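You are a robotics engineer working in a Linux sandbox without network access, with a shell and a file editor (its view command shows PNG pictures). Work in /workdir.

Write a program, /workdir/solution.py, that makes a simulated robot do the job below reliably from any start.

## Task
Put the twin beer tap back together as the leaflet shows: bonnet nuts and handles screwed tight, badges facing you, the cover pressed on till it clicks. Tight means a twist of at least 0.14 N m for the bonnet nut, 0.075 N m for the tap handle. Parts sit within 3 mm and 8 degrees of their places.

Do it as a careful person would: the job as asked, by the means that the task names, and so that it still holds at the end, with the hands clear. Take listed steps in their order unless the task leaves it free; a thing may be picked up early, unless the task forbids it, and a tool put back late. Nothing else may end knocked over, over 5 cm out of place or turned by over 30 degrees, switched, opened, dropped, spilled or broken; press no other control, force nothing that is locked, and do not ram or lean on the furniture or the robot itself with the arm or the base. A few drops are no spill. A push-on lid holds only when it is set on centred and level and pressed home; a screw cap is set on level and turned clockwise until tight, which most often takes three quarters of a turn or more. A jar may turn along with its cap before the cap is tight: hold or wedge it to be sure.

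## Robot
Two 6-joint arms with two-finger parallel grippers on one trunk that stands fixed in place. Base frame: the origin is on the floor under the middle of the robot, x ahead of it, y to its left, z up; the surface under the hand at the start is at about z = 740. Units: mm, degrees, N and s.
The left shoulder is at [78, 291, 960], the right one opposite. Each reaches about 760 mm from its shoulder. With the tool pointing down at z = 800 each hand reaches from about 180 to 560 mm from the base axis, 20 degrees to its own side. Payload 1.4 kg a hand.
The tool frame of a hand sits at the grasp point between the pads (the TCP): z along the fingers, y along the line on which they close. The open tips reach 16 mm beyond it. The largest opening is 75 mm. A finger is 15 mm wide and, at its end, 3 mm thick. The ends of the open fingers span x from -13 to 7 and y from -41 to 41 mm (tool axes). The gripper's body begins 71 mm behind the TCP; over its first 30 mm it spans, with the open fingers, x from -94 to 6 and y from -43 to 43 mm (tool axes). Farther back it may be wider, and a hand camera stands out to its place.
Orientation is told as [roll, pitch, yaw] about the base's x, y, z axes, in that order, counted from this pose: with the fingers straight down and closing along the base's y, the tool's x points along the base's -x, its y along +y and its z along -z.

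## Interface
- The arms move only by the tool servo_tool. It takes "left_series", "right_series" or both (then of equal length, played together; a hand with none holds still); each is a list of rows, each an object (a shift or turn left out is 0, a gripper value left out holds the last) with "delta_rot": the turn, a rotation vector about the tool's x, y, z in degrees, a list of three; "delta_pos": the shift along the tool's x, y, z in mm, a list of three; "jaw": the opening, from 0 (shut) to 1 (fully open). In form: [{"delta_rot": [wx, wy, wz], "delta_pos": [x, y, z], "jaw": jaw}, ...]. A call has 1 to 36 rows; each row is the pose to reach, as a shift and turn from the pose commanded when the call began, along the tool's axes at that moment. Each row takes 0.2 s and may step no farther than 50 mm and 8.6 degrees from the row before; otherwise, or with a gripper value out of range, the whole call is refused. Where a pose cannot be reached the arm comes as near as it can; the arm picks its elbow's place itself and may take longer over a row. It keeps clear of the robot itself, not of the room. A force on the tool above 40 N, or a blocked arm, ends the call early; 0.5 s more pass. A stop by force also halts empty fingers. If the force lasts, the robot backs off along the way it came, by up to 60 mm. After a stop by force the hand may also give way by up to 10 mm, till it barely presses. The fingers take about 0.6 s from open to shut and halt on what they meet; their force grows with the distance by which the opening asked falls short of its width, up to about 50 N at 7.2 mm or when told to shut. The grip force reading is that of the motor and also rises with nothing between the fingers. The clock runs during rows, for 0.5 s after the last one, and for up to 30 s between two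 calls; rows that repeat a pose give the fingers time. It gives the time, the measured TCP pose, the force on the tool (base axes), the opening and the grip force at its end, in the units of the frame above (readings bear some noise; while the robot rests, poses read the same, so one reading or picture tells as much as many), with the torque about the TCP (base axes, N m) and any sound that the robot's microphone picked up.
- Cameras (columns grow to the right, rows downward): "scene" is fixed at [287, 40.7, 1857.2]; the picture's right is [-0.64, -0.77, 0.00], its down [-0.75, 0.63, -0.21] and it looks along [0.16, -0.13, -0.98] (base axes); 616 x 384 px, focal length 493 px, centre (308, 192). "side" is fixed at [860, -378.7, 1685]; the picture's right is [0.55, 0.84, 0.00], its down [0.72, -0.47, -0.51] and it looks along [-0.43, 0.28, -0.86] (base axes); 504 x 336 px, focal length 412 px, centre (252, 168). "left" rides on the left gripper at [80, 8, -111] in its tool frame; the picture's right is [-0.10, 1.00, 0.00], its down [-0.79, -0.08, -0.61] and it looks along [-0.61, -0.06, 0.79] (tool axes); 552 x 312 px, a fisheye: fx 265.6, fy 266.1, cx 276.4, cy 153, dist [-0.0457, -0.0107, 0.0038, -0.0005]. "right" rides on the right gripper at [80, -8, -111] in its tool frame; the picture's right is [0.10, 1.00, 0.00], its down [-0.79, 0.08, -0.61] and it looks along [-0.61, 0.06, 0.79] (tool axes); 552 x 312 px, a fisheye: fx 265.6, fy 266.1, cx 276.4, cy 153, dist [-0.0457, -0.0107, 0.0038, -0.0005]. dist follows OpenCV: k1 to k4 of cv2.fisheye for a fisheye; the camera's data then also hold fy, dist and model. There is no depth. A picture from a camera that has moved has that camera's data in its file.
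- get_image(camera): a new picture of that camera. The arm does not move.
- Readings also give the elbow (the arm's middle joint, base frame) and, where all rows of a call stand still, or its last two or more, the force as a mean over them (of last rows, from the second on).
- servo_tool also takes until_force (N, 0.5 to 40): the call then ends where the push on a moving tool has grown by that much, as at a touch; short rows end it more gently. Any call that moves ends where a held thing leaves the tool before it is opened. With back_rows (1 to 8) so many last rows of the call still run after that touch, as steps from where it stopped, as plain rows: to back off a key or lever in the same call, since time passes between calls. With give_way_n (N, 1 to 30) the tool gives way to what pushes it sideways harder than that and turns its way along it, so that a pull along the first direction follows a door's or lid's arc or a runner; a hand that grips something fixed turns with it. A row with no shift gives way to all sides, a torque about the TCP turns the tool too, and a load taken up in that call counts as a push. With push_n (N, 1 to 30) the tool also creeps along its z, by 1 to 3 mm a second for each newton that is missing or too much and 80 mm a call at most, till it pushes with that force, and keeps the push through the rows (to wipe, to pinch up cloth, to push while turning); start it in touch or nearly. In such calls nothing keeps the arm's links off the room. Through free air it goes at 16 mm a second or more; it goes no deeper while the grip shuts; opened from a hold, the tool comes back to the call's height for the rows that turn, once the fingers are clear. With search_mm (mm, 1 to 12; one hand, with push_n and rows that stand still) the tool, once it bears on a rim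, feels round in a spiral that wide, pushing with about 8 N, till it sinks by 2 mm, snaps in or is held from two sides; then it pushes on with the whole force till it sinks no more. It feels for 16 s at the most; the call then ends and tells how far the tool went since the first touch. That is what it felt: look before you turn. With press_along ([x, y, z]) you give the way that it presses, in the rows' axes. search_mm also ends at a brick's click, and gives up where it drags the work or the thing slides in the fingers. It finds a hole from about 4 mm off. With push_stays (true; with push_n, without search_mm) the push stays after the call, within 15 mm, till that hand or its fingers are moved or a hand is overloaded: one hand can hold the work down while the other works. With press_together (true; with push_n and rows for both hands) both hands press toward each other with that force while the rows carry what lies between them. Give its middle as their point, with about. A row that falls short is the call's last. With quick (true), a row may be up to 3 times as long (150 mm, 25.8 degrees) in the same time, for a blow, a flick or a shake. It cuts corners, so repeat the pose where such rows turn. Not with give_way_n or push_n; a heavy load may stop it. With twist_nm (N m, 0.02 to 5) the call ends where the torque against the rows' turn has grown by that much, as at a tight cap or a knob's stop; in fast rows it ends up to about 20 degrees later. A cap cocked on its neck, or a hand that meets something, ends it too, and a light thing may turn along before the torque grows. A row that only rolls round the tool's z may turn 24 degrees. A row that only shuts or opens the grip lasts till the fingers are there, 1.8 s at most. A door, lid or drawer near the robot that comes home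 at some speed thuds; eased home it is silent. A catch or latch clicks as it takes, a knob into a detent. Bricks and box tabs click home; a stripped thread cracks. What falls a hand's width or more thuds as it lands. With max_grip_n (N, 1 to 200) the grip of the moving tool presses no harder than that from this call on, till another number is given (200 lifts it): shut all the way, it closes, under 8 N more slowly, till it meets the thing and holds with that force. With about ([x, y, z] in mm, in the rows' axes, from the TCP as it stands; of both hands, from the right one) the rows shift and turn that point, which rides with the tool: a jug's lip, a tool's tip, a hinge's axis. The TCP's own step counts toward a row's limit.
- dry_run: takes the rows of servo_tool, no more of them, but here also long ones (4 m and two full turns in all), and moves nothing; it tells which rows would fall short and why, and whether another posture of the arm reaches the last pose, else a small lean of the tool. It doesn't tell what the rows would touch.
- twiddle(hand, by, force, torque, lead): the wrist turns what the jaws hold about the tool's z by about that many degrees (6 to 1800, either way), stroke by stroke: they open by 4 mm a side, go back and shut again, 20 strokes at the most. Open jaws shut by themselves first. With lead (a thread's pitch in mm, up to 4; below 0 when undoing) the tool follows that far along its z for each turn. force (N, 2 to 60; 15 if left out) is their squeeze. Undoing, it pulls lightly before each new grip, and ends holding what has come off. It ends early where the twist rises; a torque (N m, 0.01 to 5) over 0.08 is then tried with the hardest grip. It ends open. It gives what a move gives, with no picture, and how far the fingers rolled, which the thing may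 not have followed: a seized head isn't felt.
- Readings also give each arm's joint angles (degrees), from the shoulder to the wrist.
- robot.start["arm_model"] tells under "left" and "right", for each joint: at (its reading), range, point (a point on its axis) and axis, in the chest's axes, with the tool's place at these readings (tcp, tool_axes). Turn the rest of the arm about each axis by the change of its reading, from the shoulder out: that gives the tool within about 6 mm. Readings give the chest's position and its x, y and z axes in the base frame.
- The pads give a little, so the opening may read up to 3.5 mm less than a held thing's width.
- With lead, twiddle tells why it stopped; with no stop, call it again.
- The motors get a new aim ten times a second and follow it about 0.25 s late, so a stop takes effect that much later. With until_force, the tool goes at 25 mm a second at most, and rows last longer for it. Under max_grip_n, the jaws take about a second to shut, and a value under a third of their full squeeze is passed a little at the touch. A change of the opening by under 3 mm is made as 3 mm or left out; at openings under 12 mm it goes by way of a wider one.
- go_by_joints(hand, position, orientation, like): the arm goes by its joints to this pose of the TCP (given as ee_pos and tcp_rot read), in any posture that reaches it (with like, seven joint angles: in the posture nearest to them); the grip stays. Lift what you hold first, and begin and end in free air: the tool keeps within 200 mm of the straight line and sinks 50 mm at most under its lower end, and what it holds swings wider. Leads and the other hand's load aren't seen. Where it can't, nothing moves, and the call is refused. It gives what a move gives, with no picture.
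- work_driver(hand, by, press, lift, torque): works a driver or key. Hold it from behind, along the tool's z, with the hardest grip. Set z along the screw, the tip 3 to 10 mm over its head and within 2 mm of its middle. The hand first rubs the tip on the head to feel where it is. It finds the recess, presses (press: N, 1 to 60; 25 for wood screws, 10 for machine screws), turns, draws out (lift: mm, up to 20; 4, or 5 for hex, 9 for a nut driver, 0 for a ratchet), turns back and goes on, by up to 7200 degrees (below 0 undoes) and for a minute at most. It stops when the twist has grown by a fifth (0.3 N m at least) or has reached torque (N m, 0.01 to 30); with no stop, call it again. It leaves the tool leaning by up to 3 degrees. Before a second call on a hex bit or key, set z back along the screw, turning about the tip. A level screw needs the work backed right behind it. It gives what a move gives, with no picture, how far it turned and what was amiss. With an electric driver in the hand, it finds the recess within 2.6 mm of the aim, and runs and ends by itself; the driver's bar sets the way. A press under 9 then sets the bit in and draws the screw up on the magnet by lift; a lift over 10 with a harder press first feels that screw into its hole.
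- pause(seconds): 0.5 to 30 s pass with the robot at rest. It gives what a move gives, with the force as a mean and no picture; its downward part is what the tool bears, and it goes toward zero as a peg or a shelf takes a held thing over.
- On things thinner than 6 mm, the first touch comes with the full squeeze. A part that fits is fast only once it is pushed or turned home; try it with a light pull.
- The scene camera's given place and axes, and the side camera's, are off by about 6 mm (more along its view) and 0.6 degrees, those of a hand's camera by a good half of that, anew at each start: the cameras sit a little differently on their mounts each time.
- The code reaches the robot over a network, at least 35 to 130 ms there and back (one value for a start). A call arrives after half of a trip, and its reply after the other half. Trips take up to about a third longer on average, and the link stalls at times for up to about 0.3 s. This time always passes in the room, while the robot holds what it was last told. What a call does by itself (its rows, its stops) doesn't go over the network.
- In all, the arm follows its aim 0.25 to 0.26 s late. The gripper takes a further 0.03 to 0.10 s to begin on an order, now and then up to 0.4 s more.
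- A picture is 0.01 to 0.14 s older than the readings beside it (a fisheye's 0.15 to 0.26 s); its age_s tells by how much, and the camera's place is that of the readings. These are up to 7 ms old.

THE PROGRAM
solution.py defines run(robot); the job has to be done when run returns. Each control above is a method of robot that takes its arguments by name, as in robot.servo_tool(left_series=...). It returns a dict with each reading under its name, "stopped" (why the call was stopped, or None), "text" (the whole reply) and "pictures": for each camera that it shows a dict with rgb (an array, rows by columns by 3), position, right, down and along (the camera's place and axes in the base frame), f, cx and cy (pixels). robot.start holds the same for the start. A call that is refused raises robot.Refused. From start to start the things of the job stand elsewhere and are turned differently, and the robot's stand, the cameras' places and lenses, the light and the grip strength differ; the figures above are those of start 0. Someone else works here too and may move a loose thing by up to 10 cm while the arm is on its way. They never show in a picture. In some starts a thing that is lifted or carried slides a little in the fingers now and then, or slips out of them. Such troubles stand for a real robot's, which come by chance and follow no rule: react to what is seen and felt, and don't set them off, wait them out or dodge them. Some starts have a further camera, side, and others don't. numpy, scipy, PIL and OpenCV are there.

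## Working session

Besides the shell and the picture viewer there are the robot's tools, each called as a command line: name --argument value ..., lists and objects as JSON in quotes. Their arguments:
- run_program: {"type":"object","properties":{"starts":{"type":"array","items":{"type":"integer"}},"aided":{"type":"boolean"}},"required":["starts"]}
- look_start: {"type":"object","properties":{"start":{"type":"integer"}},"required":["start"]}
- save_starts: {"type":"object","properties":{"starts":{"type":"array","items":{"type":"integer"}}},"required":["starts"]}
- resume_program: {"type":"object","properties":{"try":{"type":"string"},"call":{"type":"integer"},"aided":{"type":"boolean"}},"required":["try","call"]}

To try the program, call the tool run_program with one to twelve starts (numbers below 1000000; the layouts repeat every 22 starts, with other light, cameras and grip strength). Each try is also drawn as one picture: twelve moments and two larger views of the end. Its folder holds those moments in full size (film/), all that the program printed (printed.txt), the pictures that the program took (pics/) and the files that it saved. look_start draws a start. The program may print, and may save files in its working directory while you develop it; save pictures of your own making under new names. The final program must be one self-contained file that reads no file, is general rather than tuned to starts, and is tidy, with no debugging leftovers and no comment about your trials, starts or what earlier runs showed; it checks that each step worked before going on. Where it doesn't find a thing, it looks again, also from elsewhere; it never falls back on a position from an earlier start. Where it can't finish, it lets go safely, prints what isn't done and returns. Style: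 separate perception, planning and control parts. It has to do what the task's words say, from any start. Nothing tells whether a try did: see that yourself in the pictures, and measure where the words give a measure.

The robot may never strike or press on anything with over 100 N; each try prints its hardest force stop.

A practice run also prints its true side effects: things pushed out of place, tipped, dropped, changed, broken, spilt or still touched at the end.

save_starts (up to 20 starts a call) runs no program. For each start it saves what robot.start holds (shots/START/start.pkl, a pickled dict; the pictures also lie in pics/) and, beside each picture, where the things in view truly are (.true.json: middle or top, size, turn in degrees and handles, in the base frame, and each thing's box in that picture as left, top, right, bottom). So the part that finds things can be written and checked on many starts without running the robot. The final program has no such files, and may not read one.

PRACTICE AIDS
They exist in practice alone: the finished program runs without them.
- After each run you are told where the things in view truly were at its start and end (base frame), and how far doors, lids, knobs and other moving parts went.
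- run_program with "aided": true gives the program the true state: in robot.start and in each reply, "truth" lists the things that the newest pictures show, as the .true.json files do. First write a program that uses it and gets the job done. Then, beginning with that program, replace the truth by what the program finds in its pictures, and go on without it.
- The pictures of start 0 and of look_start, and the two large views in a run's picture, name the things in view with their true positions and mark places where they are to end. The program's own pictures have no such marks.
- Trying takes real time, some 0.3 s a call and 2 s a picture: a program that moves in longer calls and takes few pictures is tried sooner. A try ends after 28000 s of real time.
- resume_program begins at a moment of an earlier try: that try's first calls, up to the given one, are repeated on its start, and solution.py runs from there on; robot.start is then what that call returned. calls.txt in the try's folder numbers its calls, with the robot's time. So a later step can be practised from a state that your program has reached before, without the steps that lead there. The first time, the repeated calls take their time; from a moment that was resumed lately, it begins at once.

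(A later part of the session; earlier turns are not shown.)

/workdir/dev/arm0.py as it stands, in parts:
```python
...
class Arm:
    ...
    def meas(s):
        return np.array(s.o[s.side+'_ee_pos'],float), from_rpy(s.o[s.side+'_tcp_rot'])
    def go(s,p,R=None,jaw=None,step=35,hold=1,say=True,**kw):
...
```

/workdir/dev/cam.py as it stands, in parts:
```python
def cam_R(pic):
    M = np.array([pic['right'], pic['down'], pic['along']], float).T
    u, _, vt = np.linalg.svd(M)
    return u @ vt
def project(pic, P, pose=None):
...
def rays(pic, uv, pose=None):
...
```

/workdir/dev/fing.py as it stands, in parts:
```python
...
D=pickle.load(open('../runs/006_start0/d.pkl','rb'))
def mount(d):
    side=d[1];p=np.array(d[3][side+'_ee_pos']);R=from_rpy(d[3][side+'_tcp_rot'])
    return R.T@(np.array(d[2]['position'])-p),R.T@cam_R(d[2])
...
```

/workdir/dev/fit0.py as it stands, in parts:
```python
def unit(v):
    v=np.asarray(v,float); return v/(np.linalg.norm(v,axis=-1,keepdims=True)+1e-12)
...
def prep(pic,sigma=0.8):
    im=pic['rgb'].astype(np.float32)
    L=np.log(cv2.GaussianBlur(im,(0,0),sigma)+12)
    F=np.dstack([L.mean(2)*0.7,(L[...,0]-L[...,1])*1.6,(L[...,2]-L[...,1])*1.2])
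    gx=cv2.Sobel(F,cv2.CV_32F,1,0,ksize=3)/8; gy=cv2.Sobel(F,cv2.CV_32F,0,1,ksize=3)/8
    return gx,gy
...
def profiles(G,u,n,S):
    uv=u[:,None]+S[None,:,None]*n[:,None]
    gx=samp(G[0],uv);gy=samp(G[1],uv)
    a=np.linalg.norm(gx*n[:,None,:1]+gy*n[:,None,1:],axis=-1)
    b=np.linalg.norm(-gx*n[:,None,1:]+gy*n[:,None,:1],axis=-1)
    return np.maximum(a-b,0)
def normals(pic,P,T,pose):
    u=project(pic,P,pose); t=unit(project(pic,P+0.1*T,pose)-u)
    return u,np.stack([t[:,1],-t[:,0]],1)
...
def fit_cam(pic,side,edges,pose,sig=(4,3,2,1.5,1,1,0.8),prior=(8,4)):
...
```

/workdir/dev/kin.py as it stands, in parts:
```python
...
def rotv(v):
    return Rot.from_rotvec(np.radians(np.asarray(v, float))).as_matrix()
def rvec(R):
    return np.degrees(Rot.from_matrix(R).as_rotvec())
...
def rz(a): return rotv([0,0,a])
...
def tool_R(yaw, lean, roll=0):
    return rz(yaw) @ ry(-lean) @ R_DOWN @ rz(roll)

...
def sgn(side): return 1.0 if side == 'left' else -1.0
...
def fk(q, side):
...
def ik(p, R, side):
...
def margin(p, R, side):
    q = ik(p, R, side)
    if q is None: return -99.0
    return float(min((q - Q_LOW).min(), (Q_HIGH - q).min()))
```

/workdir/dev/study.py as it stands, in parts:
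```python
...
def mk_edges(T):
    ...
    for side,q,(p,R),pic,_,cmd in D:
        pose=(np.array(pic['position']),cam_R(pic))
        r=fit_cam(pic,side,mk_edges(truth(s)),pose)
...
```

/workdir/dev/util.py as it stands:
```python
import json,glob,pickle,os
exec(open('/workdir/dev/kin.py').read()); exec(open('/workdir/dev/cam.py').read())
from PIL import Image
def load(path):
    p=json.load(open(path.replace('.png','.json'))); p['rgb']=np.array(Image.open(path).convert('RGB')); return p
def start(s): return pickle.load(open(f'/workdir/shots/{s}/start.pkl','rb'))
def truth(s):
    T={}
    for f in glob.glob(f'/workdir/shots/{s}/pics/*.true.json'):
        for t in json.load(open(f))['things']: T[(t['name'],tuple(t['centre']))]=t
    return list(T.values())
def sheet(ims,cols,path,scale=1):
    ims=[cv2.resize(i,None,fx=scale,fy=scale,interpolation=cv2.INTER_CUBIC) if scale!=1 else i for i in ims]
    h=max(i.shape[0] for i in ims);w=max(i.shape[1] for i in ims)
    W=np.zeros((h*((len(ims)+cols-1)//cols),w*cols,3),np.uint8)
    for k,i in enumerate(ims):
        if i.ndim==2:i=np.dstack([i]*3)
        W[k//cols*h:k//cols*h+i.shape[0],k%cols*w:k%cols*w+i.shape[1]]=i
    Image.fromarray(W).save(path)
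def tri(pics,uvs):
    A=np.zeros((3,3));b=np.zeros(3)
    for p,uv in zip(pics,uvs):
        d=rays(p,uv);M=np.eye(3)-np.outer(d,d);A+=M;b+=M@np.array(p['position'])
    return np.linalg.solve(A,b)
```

```bash
cd /workdir/dev && cat > fing2.py <<'E'
from fing import *
from scipy.optimize import least_squares
from scipy.sparse import lil_matrix
cams=[];pics=[]
def nominal(side):
    sg=sgn(side); 
    M=np.array([[-.1*sg,1,0],[-.79,-.08*sg,-.61],[-.61,-.06*sg,.79]]).T
    return None
C0,Rc0=np.mean([mount(d)[0] for d in D[:5]],0),mount(D[0])[1]
Cs=[];Rs=[]
for s in range(20):
    d=start(s);Cm,Rm=mount(('', 'left',d['pictures']['left'],d));Cs.append(Cm);Rs.append(Rm)
C0=np.mean(Cs,0);Rc0=Rot.from_matrix(Rs).mean().as_matrix();print(C0,np.std(Cs,0),Rc0.round(4))
def nom(side):
    if side=='left':return C0,Rc0
    M=np.diag([1,-1,1.]);return M@C0,M@Rc0@np.diag([-1,1,1.])
for s in range(20):
    for side in('left','right'):
        cams.append(side);pics.append((len(cams)-1,start(s)['pictures'][side],75.))
for i in(0,1,2,5,6,7): pics.append((int(i>4),D[i][2],D[i][3][D[i][1]+'_grip_width']))
G=[prep(p[1]) for p in pics]
ZO=np.array([0,6,14,22,30,40,50,60.]);ZS=np.array([2,6,14,25,40,55.])
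# x_straight, z_tip, y_tip, taper, outer y at knots, sloped x at knots, x slope
m0=np.r_[8,9.5,0,.03,[1.8,3,4.5,6.5,8.5,13,17,21],[-1,-5,-12,-22,-36,-50],0]
def model(m,w):
    xs,zt,y0,tp=m[:4];P=[];T=[]
    for sg in(1,-1):
        for V,st in((np.stack([xs+m[18]*ZO,m[4:12],zt-ZO],1),[1]*7),(np.stack([m[12:18],y0+tp*ZS,zt-ZS],1),[1]*5),(np.array([[xs,y0+tp*8,zt-8],[xs+m[18]*62,y0+tp*62,zt-62]]),[3]),(np.array([[xs,y0+.2,zt],[xs,m[4]-.2,zt]]),[.5])):
            V=(V+[0,w/2,0])*[1,sg,1]
            for a,b,k in zip(V[:-1],V[1:],st):
                n=int(4*k);s=(np.arange(n)+.5)/n;P.append(a+s[:,None]*(b-a));T.append(np.tile(unit(b-a),(n,1)))
    return np.concatenate(P),np.concatenate(T)
def pose(i,x):
    C,R=nom(cams[i]);return C+x[:3],rotv(x[3:])@R
X=np.zeros((len(cams),6));m=m0.copy()
g=np.stack(np.meshgrid(*[np.arange(-10,10.1,1.)]*3),-1).reshape(-1,3)
for k in range(40):
    i,pic,w=pics[k];P,T=model(m,w);u,n=normals(pic,P,T,pose(i,X[i]))
    S=np.arange(-60,60.1,1.);E=cv2.GaussianBlur(np.minimum(profiles(G[k],u,n,S),.06),(5,1),1.2)
    d=np.stack([((project(pic,P[None]-g[j:j+500,None],pose(i,X[i]))-u)*n).sum(-1) for j in range(0,len(g),500) if j+500<=len(g)]).reshape(-1,len(P))
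    X[i,:3]=g[np.argmax(E[np.arange(len(P))[None],np.clip(np.round(d).astype(int)+60,0,120)].sum(1))]
for s in(2.5,2,1.5,1,1,.8,.8):
    obs=[]
    for k,(i,pic,w) in enumerate(pics):
        P,T=model(m,w);u,n=normals(pic,P,T,pose(i,X[i]));S=np.arange(-3*s-1,3*s+1.01,.25)
        E=np.minimum(profiles(G[k],u,n,S),.25)**2*np.exp(-.5*(S/s/1.5)**2);tot=E.sum(1)*.25/s
        obs.append((u+n*((E*S).sum(1)/(E.sum(1)+1e-12))[:,None],n,np.sqrt(tot/(tot+.002))*(3 if k>=40 else 1)))
    def res(z):
        mm=z[:19];XX=z[19:].reshape(-1,6);M={w:model(mm,w)[0] for w in set(p[2] for p in pics)}
        return np.concatenate([((project(pic,M[w],pose(i,XX[i]))-o[0])*o[1]).sum(1)*o[2] for (i,pic,w),o in zip(pics,obs)]+[(XX/[3.5,3.5,3.5,.25,.25,.25]).ravel(),(mm-m0)/5])
    N=len(obs[0][0]);Sp=lil_matrix((N*len(pics)+X.size+19,19+X.size));Sp[:,:19]=1
    for k,(i,_,_) in enumerate(pics):Sp[k*N:(k+1)*N,19+6*i:25+6*i]=1
    for j in range(X.size):Sp[N*len(pics)+j,19+j]=1
    from scipy.optimize._numdiff import approx_derivative
    z=np.r_[m,X.ravel()]
    for it in range(2):
        r=res(z);J=approx_derivative(res,z,sparsity=Sp,method='2-point',abs_step=1e-4).toarray();w=1/np.sqrt(1+(r/.7)**2);w[N*len(pics):]=1
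        z=z-np.linalg.solve(J.T@(J*w[:,None]),J.T@(w*r))
    m=z[:19];X=z[19:].reshape(-1,6);print(s,np.median(np.abs(r)),m)
print(X.mean(0),X.std(0));print(X[[0,1,6,7,26,27]])
pickle.dump((m,X),open('fing.pkl','wb'))
ims=[]
for k in(0,42,7,13):
    i,pic,w=pics[k];im=cv2.resize((255*(pic['rgb']/255)**.6).astype(np.uint8),None,fx=3,fy=3,interpolation=cv2.INTER_CUBIC)
    for a in (project(pic,model(m,w)[0],pose(i,X[i]))+.5)*3-.5:cv2.circle(im,tuple(np.round(a).astype(int)),1,(255,0,255),-1)
    ims.append(im[280:750,400:1300])
sheet(ims,2,'../v/a.png')
E
time python3 fing2.py
```

```text
[  80.52    7.94 -110.71] [0.48 0.24 0.27] [[-0.1  -0.79 -0.61]
 [ 1.   -0.08 -0.06]
 [-0.   -0.61  0.79]]
2.5 0.29293062812165555 [  7.06  15.48  -0.04   0.03   2.54   3.28   4.7    6.15   7.87  12.09  16.11  20.16  -4.32  -9.35 -17.74 -27.   -38.37 -50.48   0.01]
2 0.2643515735567879 [  7.19  14.95  -0.13   0.04   2.74   3.39   4.84   6.17   8.01  12.29  16.31  20.36  -5.68 -10.18 -18.58 -27.21 -39.08 -51.16   0.01]
1.5 0.23466538757546748 [  6.91  15.18  -0.4    0.05   2.92   3.54   4.98   6.26   8.11  12.36  16.35  20.4   -4.17  -8.79 -17.75 -26.56 -38.91 -51.4    0.01]
1 0.19009821621505177 [  6.41  15.83  -0.62   0.05   3.12   3.73   5.14   6.37   8.11  12.25  16.2   20.17  -2.47  -7.13 -16.45 -25.6  -38.18 -50.94   0.02]
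1 0.18501818818039167 [  6.13  16.21  -0.7    0.05   3.24   3.84   5.21   6.42   8.08  12.14  16.07  19.97  -1.39  -6.43 -15.83 -25.08 -37.71 -50.51   0.02]
0.8 0.15894904901861012 [  6.    16.37  -0.72   0.05   3.28   3.9    5.25   6.46   8.09  12.12  16.03  19.94  -0.54  -6.24 -15.59 -24.9  -37.49 -50.28   0.02]
0.8 0.15996873447395546 [  5.92  16.46  -0.72   0.05   3.3    3.93   5.27   6.48   8.09  12.11  16.    19.91   0.27  -6.21 -15.5  -24.83 -37.38 -50.17   0.02]
[ 0.12  0.2  -0.09  0.02 -0.    0.06] [3.   2.11 3.98 0.13 0.1  0.12]
[[-0.2  -0.91  3.77  0.06 -0.24 -0.19]
 [-4.2   2.32  1.44  0.23  0.13 -0.06]
 [-2.4  -1.81  3.15  0.07 -0.03  0.18]
 [ 0.66  0.64 -4.56 -0.05 -0.04  0.17]
 [-1.48 -0.17  3.44 -0.07  0.06  0.12]
 [ 4.13 -1.25 -2.61 -0.17  0.22  0.08]]
real	0m7.493s
user	0m8.598s
sys	0m0.470s
```

View /workdir/v/a.png

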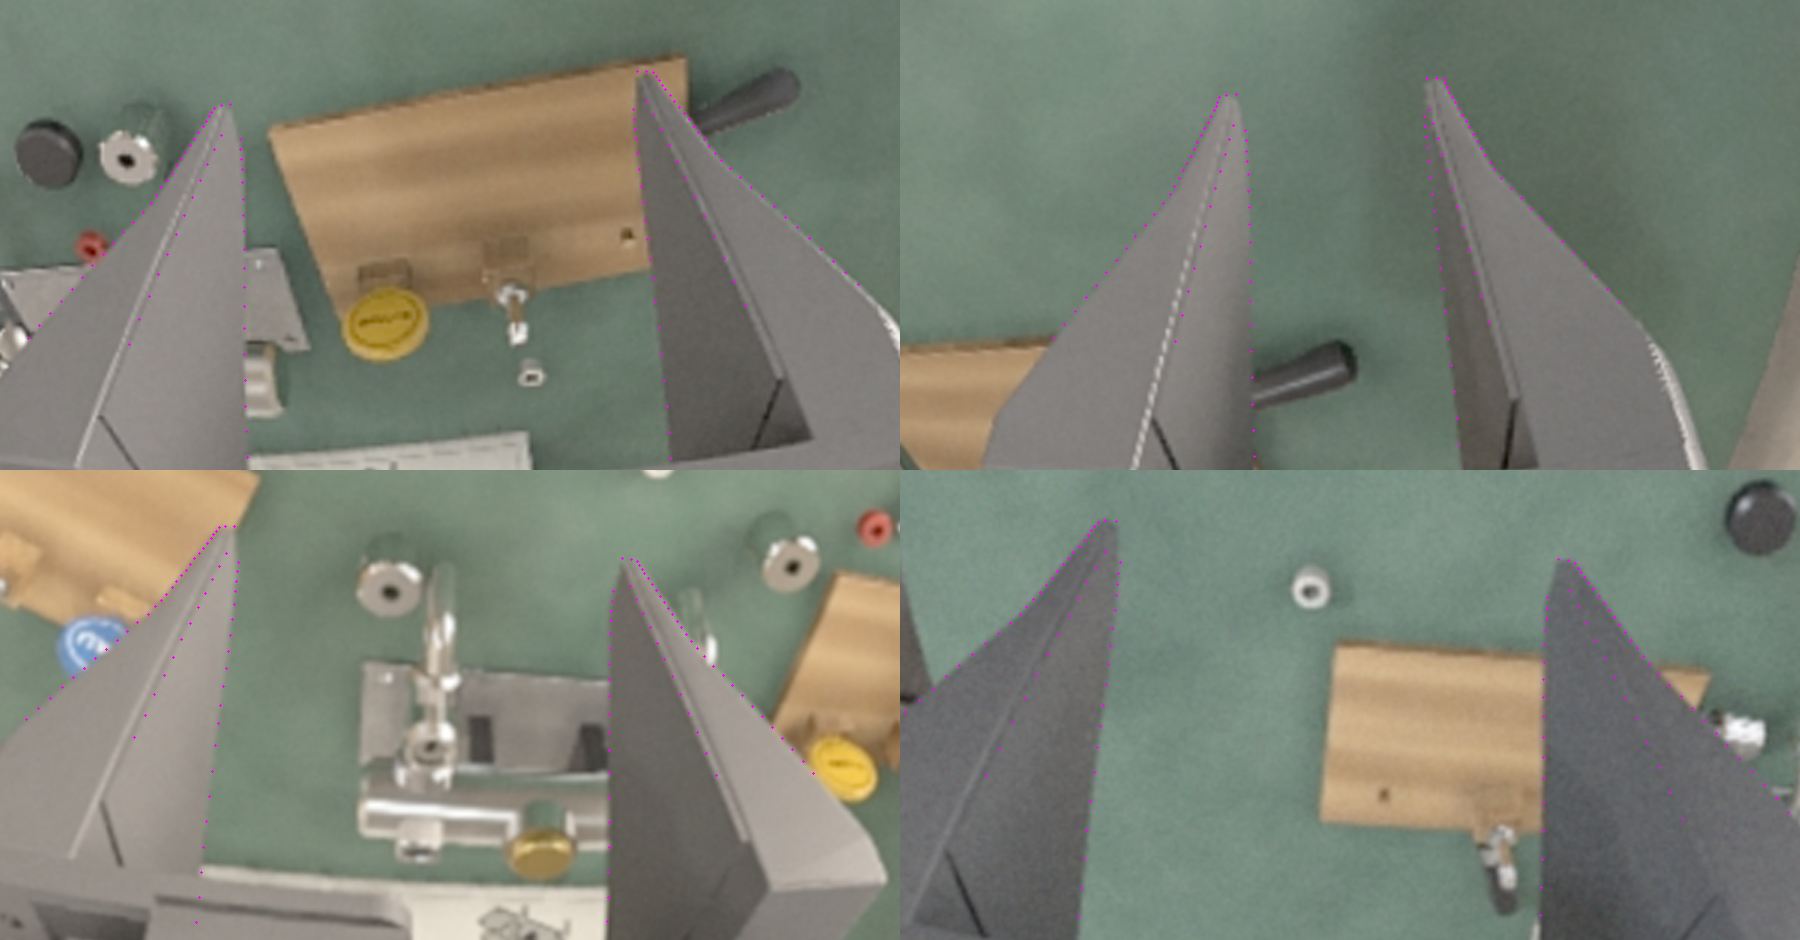

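```bash
cd /workdir/dev && cat > e1.py <<'E'
import pickle
def look(A,target,yaw,lean,dist=150,up=12,D=None):
    R=tool_R(yaw,lean)
    sg=sgn(A.side)
    d=np.array([-.61,-.06*sg,.79]); dn=np.array([-.79,-.08*sg,-.61])
    d=d*np.cos(np.radians(up))-dn*np.sin(np.radians(up))
    p=np.array(target)-R@(np.array([80,8*sg,-111])+dist*d)
    if margin(p,R,A.side)>1:
        A.go(p,R,say=False,hold=2); D.append((A.side,A.o[A.side+'_joint angles'],A.meas(),A.pic(),None,(p,R)))
def run(robot):
    D=[]
    L=Arm(robot,'left');B=Arm(robot,'right')
    B.go((200,-500,1000),tool_R(-30,0),say=False)
    for A,sg in((L,1),(B,-1)):
        tg=np.array([540,-70,840])
        A.go((400,-70+sg*150,980),tool_R(-30*sg,20),say=False)
        for yaw,lean,dist,dy in((0,20,230,30),(0,40,240,30),(0,58,260,30),(-35,55,250,50),(-35,30,200,50),(-70,40,230,60),(-90,25,230,60),(-90,10,230,60),(-30,12,200,60),(0,10,200,70),(30,20,200,70)):
            look(A,tg+[0,sg*dy,0],yaw*sg,lean,dist,16,D)
        A.go((400,-70+sg*150,980),tool_R(-30*sg,20),say=False)
        A.go((200,500*sg,1000),tool_R(30*sg,0),say=False)
    pickle.dump(D,open('cal.pkl','wb'))
E
cat kin.py cam.py arm0.py e1.py > ../solution.py
```

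```text
(no output)
```

run_program --starts '[0]'

```text
start 0: the program ran to its end; ended at 48 s after 35 calls; force stops 0; side effects: none; picture: runs/007_start0/film.png
truly, at the start (base frame, mm): seat ring middle [669.0, 201.0, 746.0], turned -77.0 degrees; ball lever middle [547.0, 189.0, 788.0], turned -85.0 degrees; friction ring middle [512.0, -75.0, 744.0], turned -126.0 degrees; beer badge middle [553.0, 114.0, 783.0], turned -85.0 degrees; seat ring middle [540.0, -192.0, 749.0], turned 3.0 degrees; ball lever middle [542.0, -339.0, 788.0], turned -89.0 degrees; friction ring middle [329.0, -373.0, 744.0], turned -37.0 degrees; water badge middle [540.0, -264.0, 783.0], turned -89.0 degrees; bonnet nut middle [431.0, -10.0, 757.0], turned -172.0 degrees; tap handle middle [456.0, 322.0, 755.0], turned 47.0 degrees; bonnet nut middle [366.0, -233.0, 757.0], turned 152.0 degrees; tap handle middle [508.0, -372.0, 761.0], turned 179.0 degrees; manifold cover middle [438.0, -75.0, 747.0], turned -50.0 degrees; parts board middle [507.0, 186.0, 759.0], turned -85.0 degrees; parts board middle [502.0, -340.0, 759.0], turned -89.0 degrees
truly, at the end (base frame, mm): seat ring middle [669.0, 201.0, 746.0], turned -77.0 degrees; ball lever middle [547.0, 189.0, 788.0], turned -85.0 degrees; friction ring middle [512.0, -75.0, 744.0], turned -126.0 degrees; beer badge middle [553.0, 114.0, 783.0], turned -85.0 degrees; seat ring middle [540.0, -192.0, 749.0], turned 3.0 degrees; ball lever middle [542.0, -339.0, 788.0], turned -89.0 degrees; friction ring middle [329.0, -373.0, 744.0], turned -37.0 degrees; water badge middle [540.0, -264.0, 783.0], turned -89.0 degrees; bonnet nut middle [431.0, -10.0, 757.0], turned -172.0 degrees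; tap handle middle [456.0, 322.0, 755.0], turned 47.0 degrees; bonnet nut middle [366.0, -233.0, 757.0], turned 152.0 degrees; tap handle middle [508.0, -372.0, 761.0], turned 179.0 degrees; manifold cover middle [438.0, -75.0, 747.0], turned -50.0 degrees; parts board middle [502.0, -340.0, 759.0], turned -89.0 degrees
```

```bash
cd /workdir/dev && python3 - <<'E'
from util import *
D=pickle.load(open('../runs/007_start0/cal.pkl','rb'));print(len(D))
sheet([D[i][3]['rgb'][0:200,120:430][::-1,::-1] for i in (1,2,3,5,6,len(D)-7)],2,'../v/a.png',2.8)
E
```

```text
14
```

View /workdir/v/a.png

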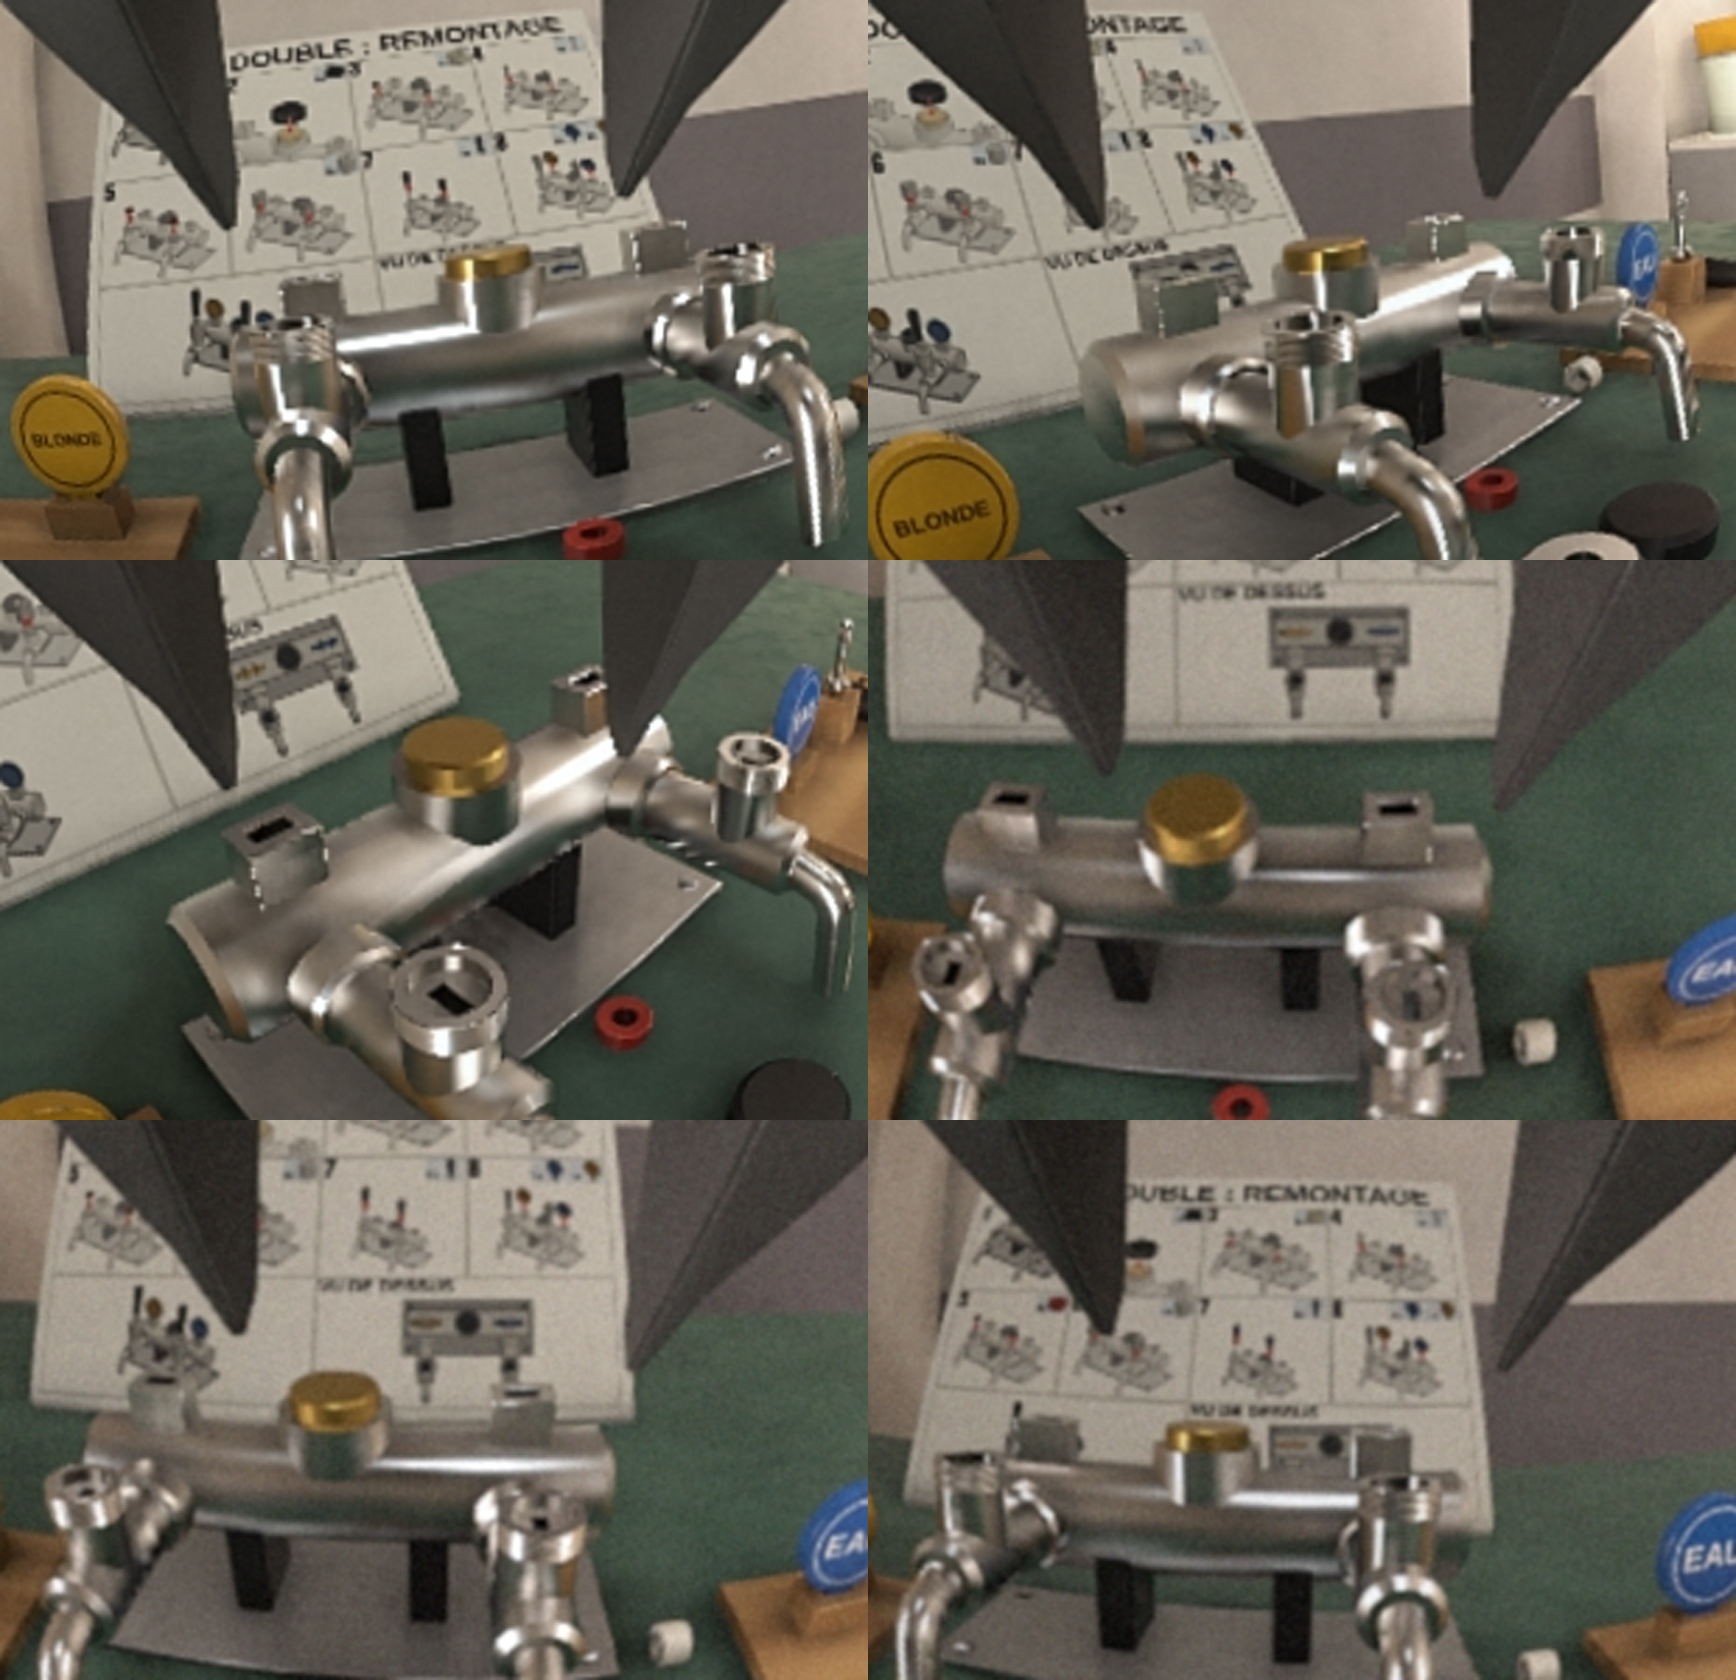

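```bash
cd /workdir/dev && cat > tap1.py <<'E'
from util import *
exec(open('fit0.py').read())
np.set_printoptions(suppress=True,linewidth=200,precision=1)
src=open('study.py').read();exec(src[src.index('PROF='):src.index('OUT={}')])
D=pickle.load(open('../runs/007_start0/cal.pkl','rb'))
K={'left':([-0.45,1.21,-0.36,1.57,0.47,-1.33],[-5.07,0.12,1.47]),'right':([-0.71,-0.45,0.98,-0.98,-1.31,3.71],[-3.69,0.99,-0.35])}
PO=[]
for side,q,(p0,R0),pic,_,cmd in D:
    p,R=fk(ik(p0,R0,side)+K[side][0],side)
    pose=(p+R@(R0.T@(pic['position']-p0)+K[side][1]),R@R0.T@cam_R(pic))
    r=fit_cam(pic,side,mk_edges(truth(0)),pose,prior=(2,.4));PO.append(r[0]);print(r[0][0]-pose[0],rvec(r[0][1]@pose[1].T),r[2])
pickle.dump([(d[0],d[3],po) for d,po in zip(D,PO)],open('tapviews.pkl','wb'))
idx=[1,2,3,5,6,7]
F={'neckL':{0:(293,325),1:(442,320),2:(448,427),3:(82,405),4:(82,363)},'neckR':{0:(737,250),1:(704,232),2:(752,190),3:(543,433),4:(541,390)},'brass':{2:(452,182),3:(330,245),4:(335,263),0:(487,252)},
'sockL':{2:(271,271),3:(144,237),4:(160,261)},'sockR':{2:(586,119),3:(529,245),4:(523,270)},'plFR':{2:(722,324),3:(613,514),1:(715,400)},'plBL':{2:(183,460),1:(211,508)},'spoutR':{0:(817,541),1:(815,437),2:(833,432)},'postL':{0:(433,507),3:(264,440),4:(256,488)},'postR':{0:(613,473),3:(433,448),4:(429,500)},'endL':{1:(239,405),2:(205,415)}}
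X={}
for k,o in F.items():
    A=np.zeros((3,3));b=np.zeros(3)
    for j,(x,y) in o.items():
        uv=(429-((x+.5)/2.8-.5),199-((y+.5)/2.8-.5));d=rays(D[idx[j]][3],uv,PO[idx[j]]);M=np.eye(3)-np.outer(d,d);A+=M;b+=M@PO[idx[j]][0]
    X[k]=np.linalg.solve(A,b)
d=X['neckL']-X['neckR'];yaw=np.degrees(np.arctan2(-d[0],d[1]));print(X['brass'],yaw)
for k in X:print(k,rz(-yaw)@(X[k]-[*X['brass'][:2],740]))
E
python3 tap1.py
```

```text
[ 1.9 -0.4 -2.1] [ 0.2  0.  -0.3] 0.8663994828255931
[ 3.9 -0.1 -4. ] [ 0.2  0.2 -0.7] 0.8154164509045843
[ 2.7 -0.4 -4.1] [ 0.   0.1 -0.5] 0.8218868787404
[ 1.1  0.4 -0.4] [ 0.   0.1 -0.1] 0.8310637908097476
[ 0.1 -0.7  0.5] [ 0.2 -0.1 -0.2] 0.7448660687216517
[-0.6 -0.  -0.7] [-0.1  0.   0. ] 0.8863110345845377
[ 0.9 -1.1  0. ] [-0.1  0.2  0.1] 0.8249886453009007
[ 0.3 -1.7 -0.8] [-0.2 -0.4  0.4] 0.7899129261396058
[ 0.1 -0.4  6.8] [-0.9 -0.5 -0.1] 0.6354373845292605
[ 0.5  2.3 -1.3] [-0.2  0.   0. ] 0.7138254125208461
[-1.3  0.6  0.4] [-0.1 -0.1 -0.2] 0.6085102509747307
[-3.9 -1.   0.5] [-0.2 -0.4 -0.1] 0.7454223766589286
[-2.2  0.2 -1.6] [-0.3 -0.1 -0.2] 0.8308210302070956
[-0.4 -2.4 -1.5] [ 0.  -0.2 -0. ] 0.9202842794685269
[583.2 -60.6 842.9] 0.0921053618242725
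neckL [-75.9  69.9  97.8]
neckR [-75.9 -69.5  98. ]
brass [  0.    0.  102.9]
sockL [ -0.8  70.6 102. ]
sockR [ -0.3 -69.7 102.4]
plFR [ -57.1 -108.1    5.4]
plBL [ 45.3 107.2   1.6]
spoutR [-132.5  -65.1   16.9]
postL [-21.8  36.1   7. ]
postR [-21.7 -36.1   6.7]
endL [  0.5 102.5  62.1]
```

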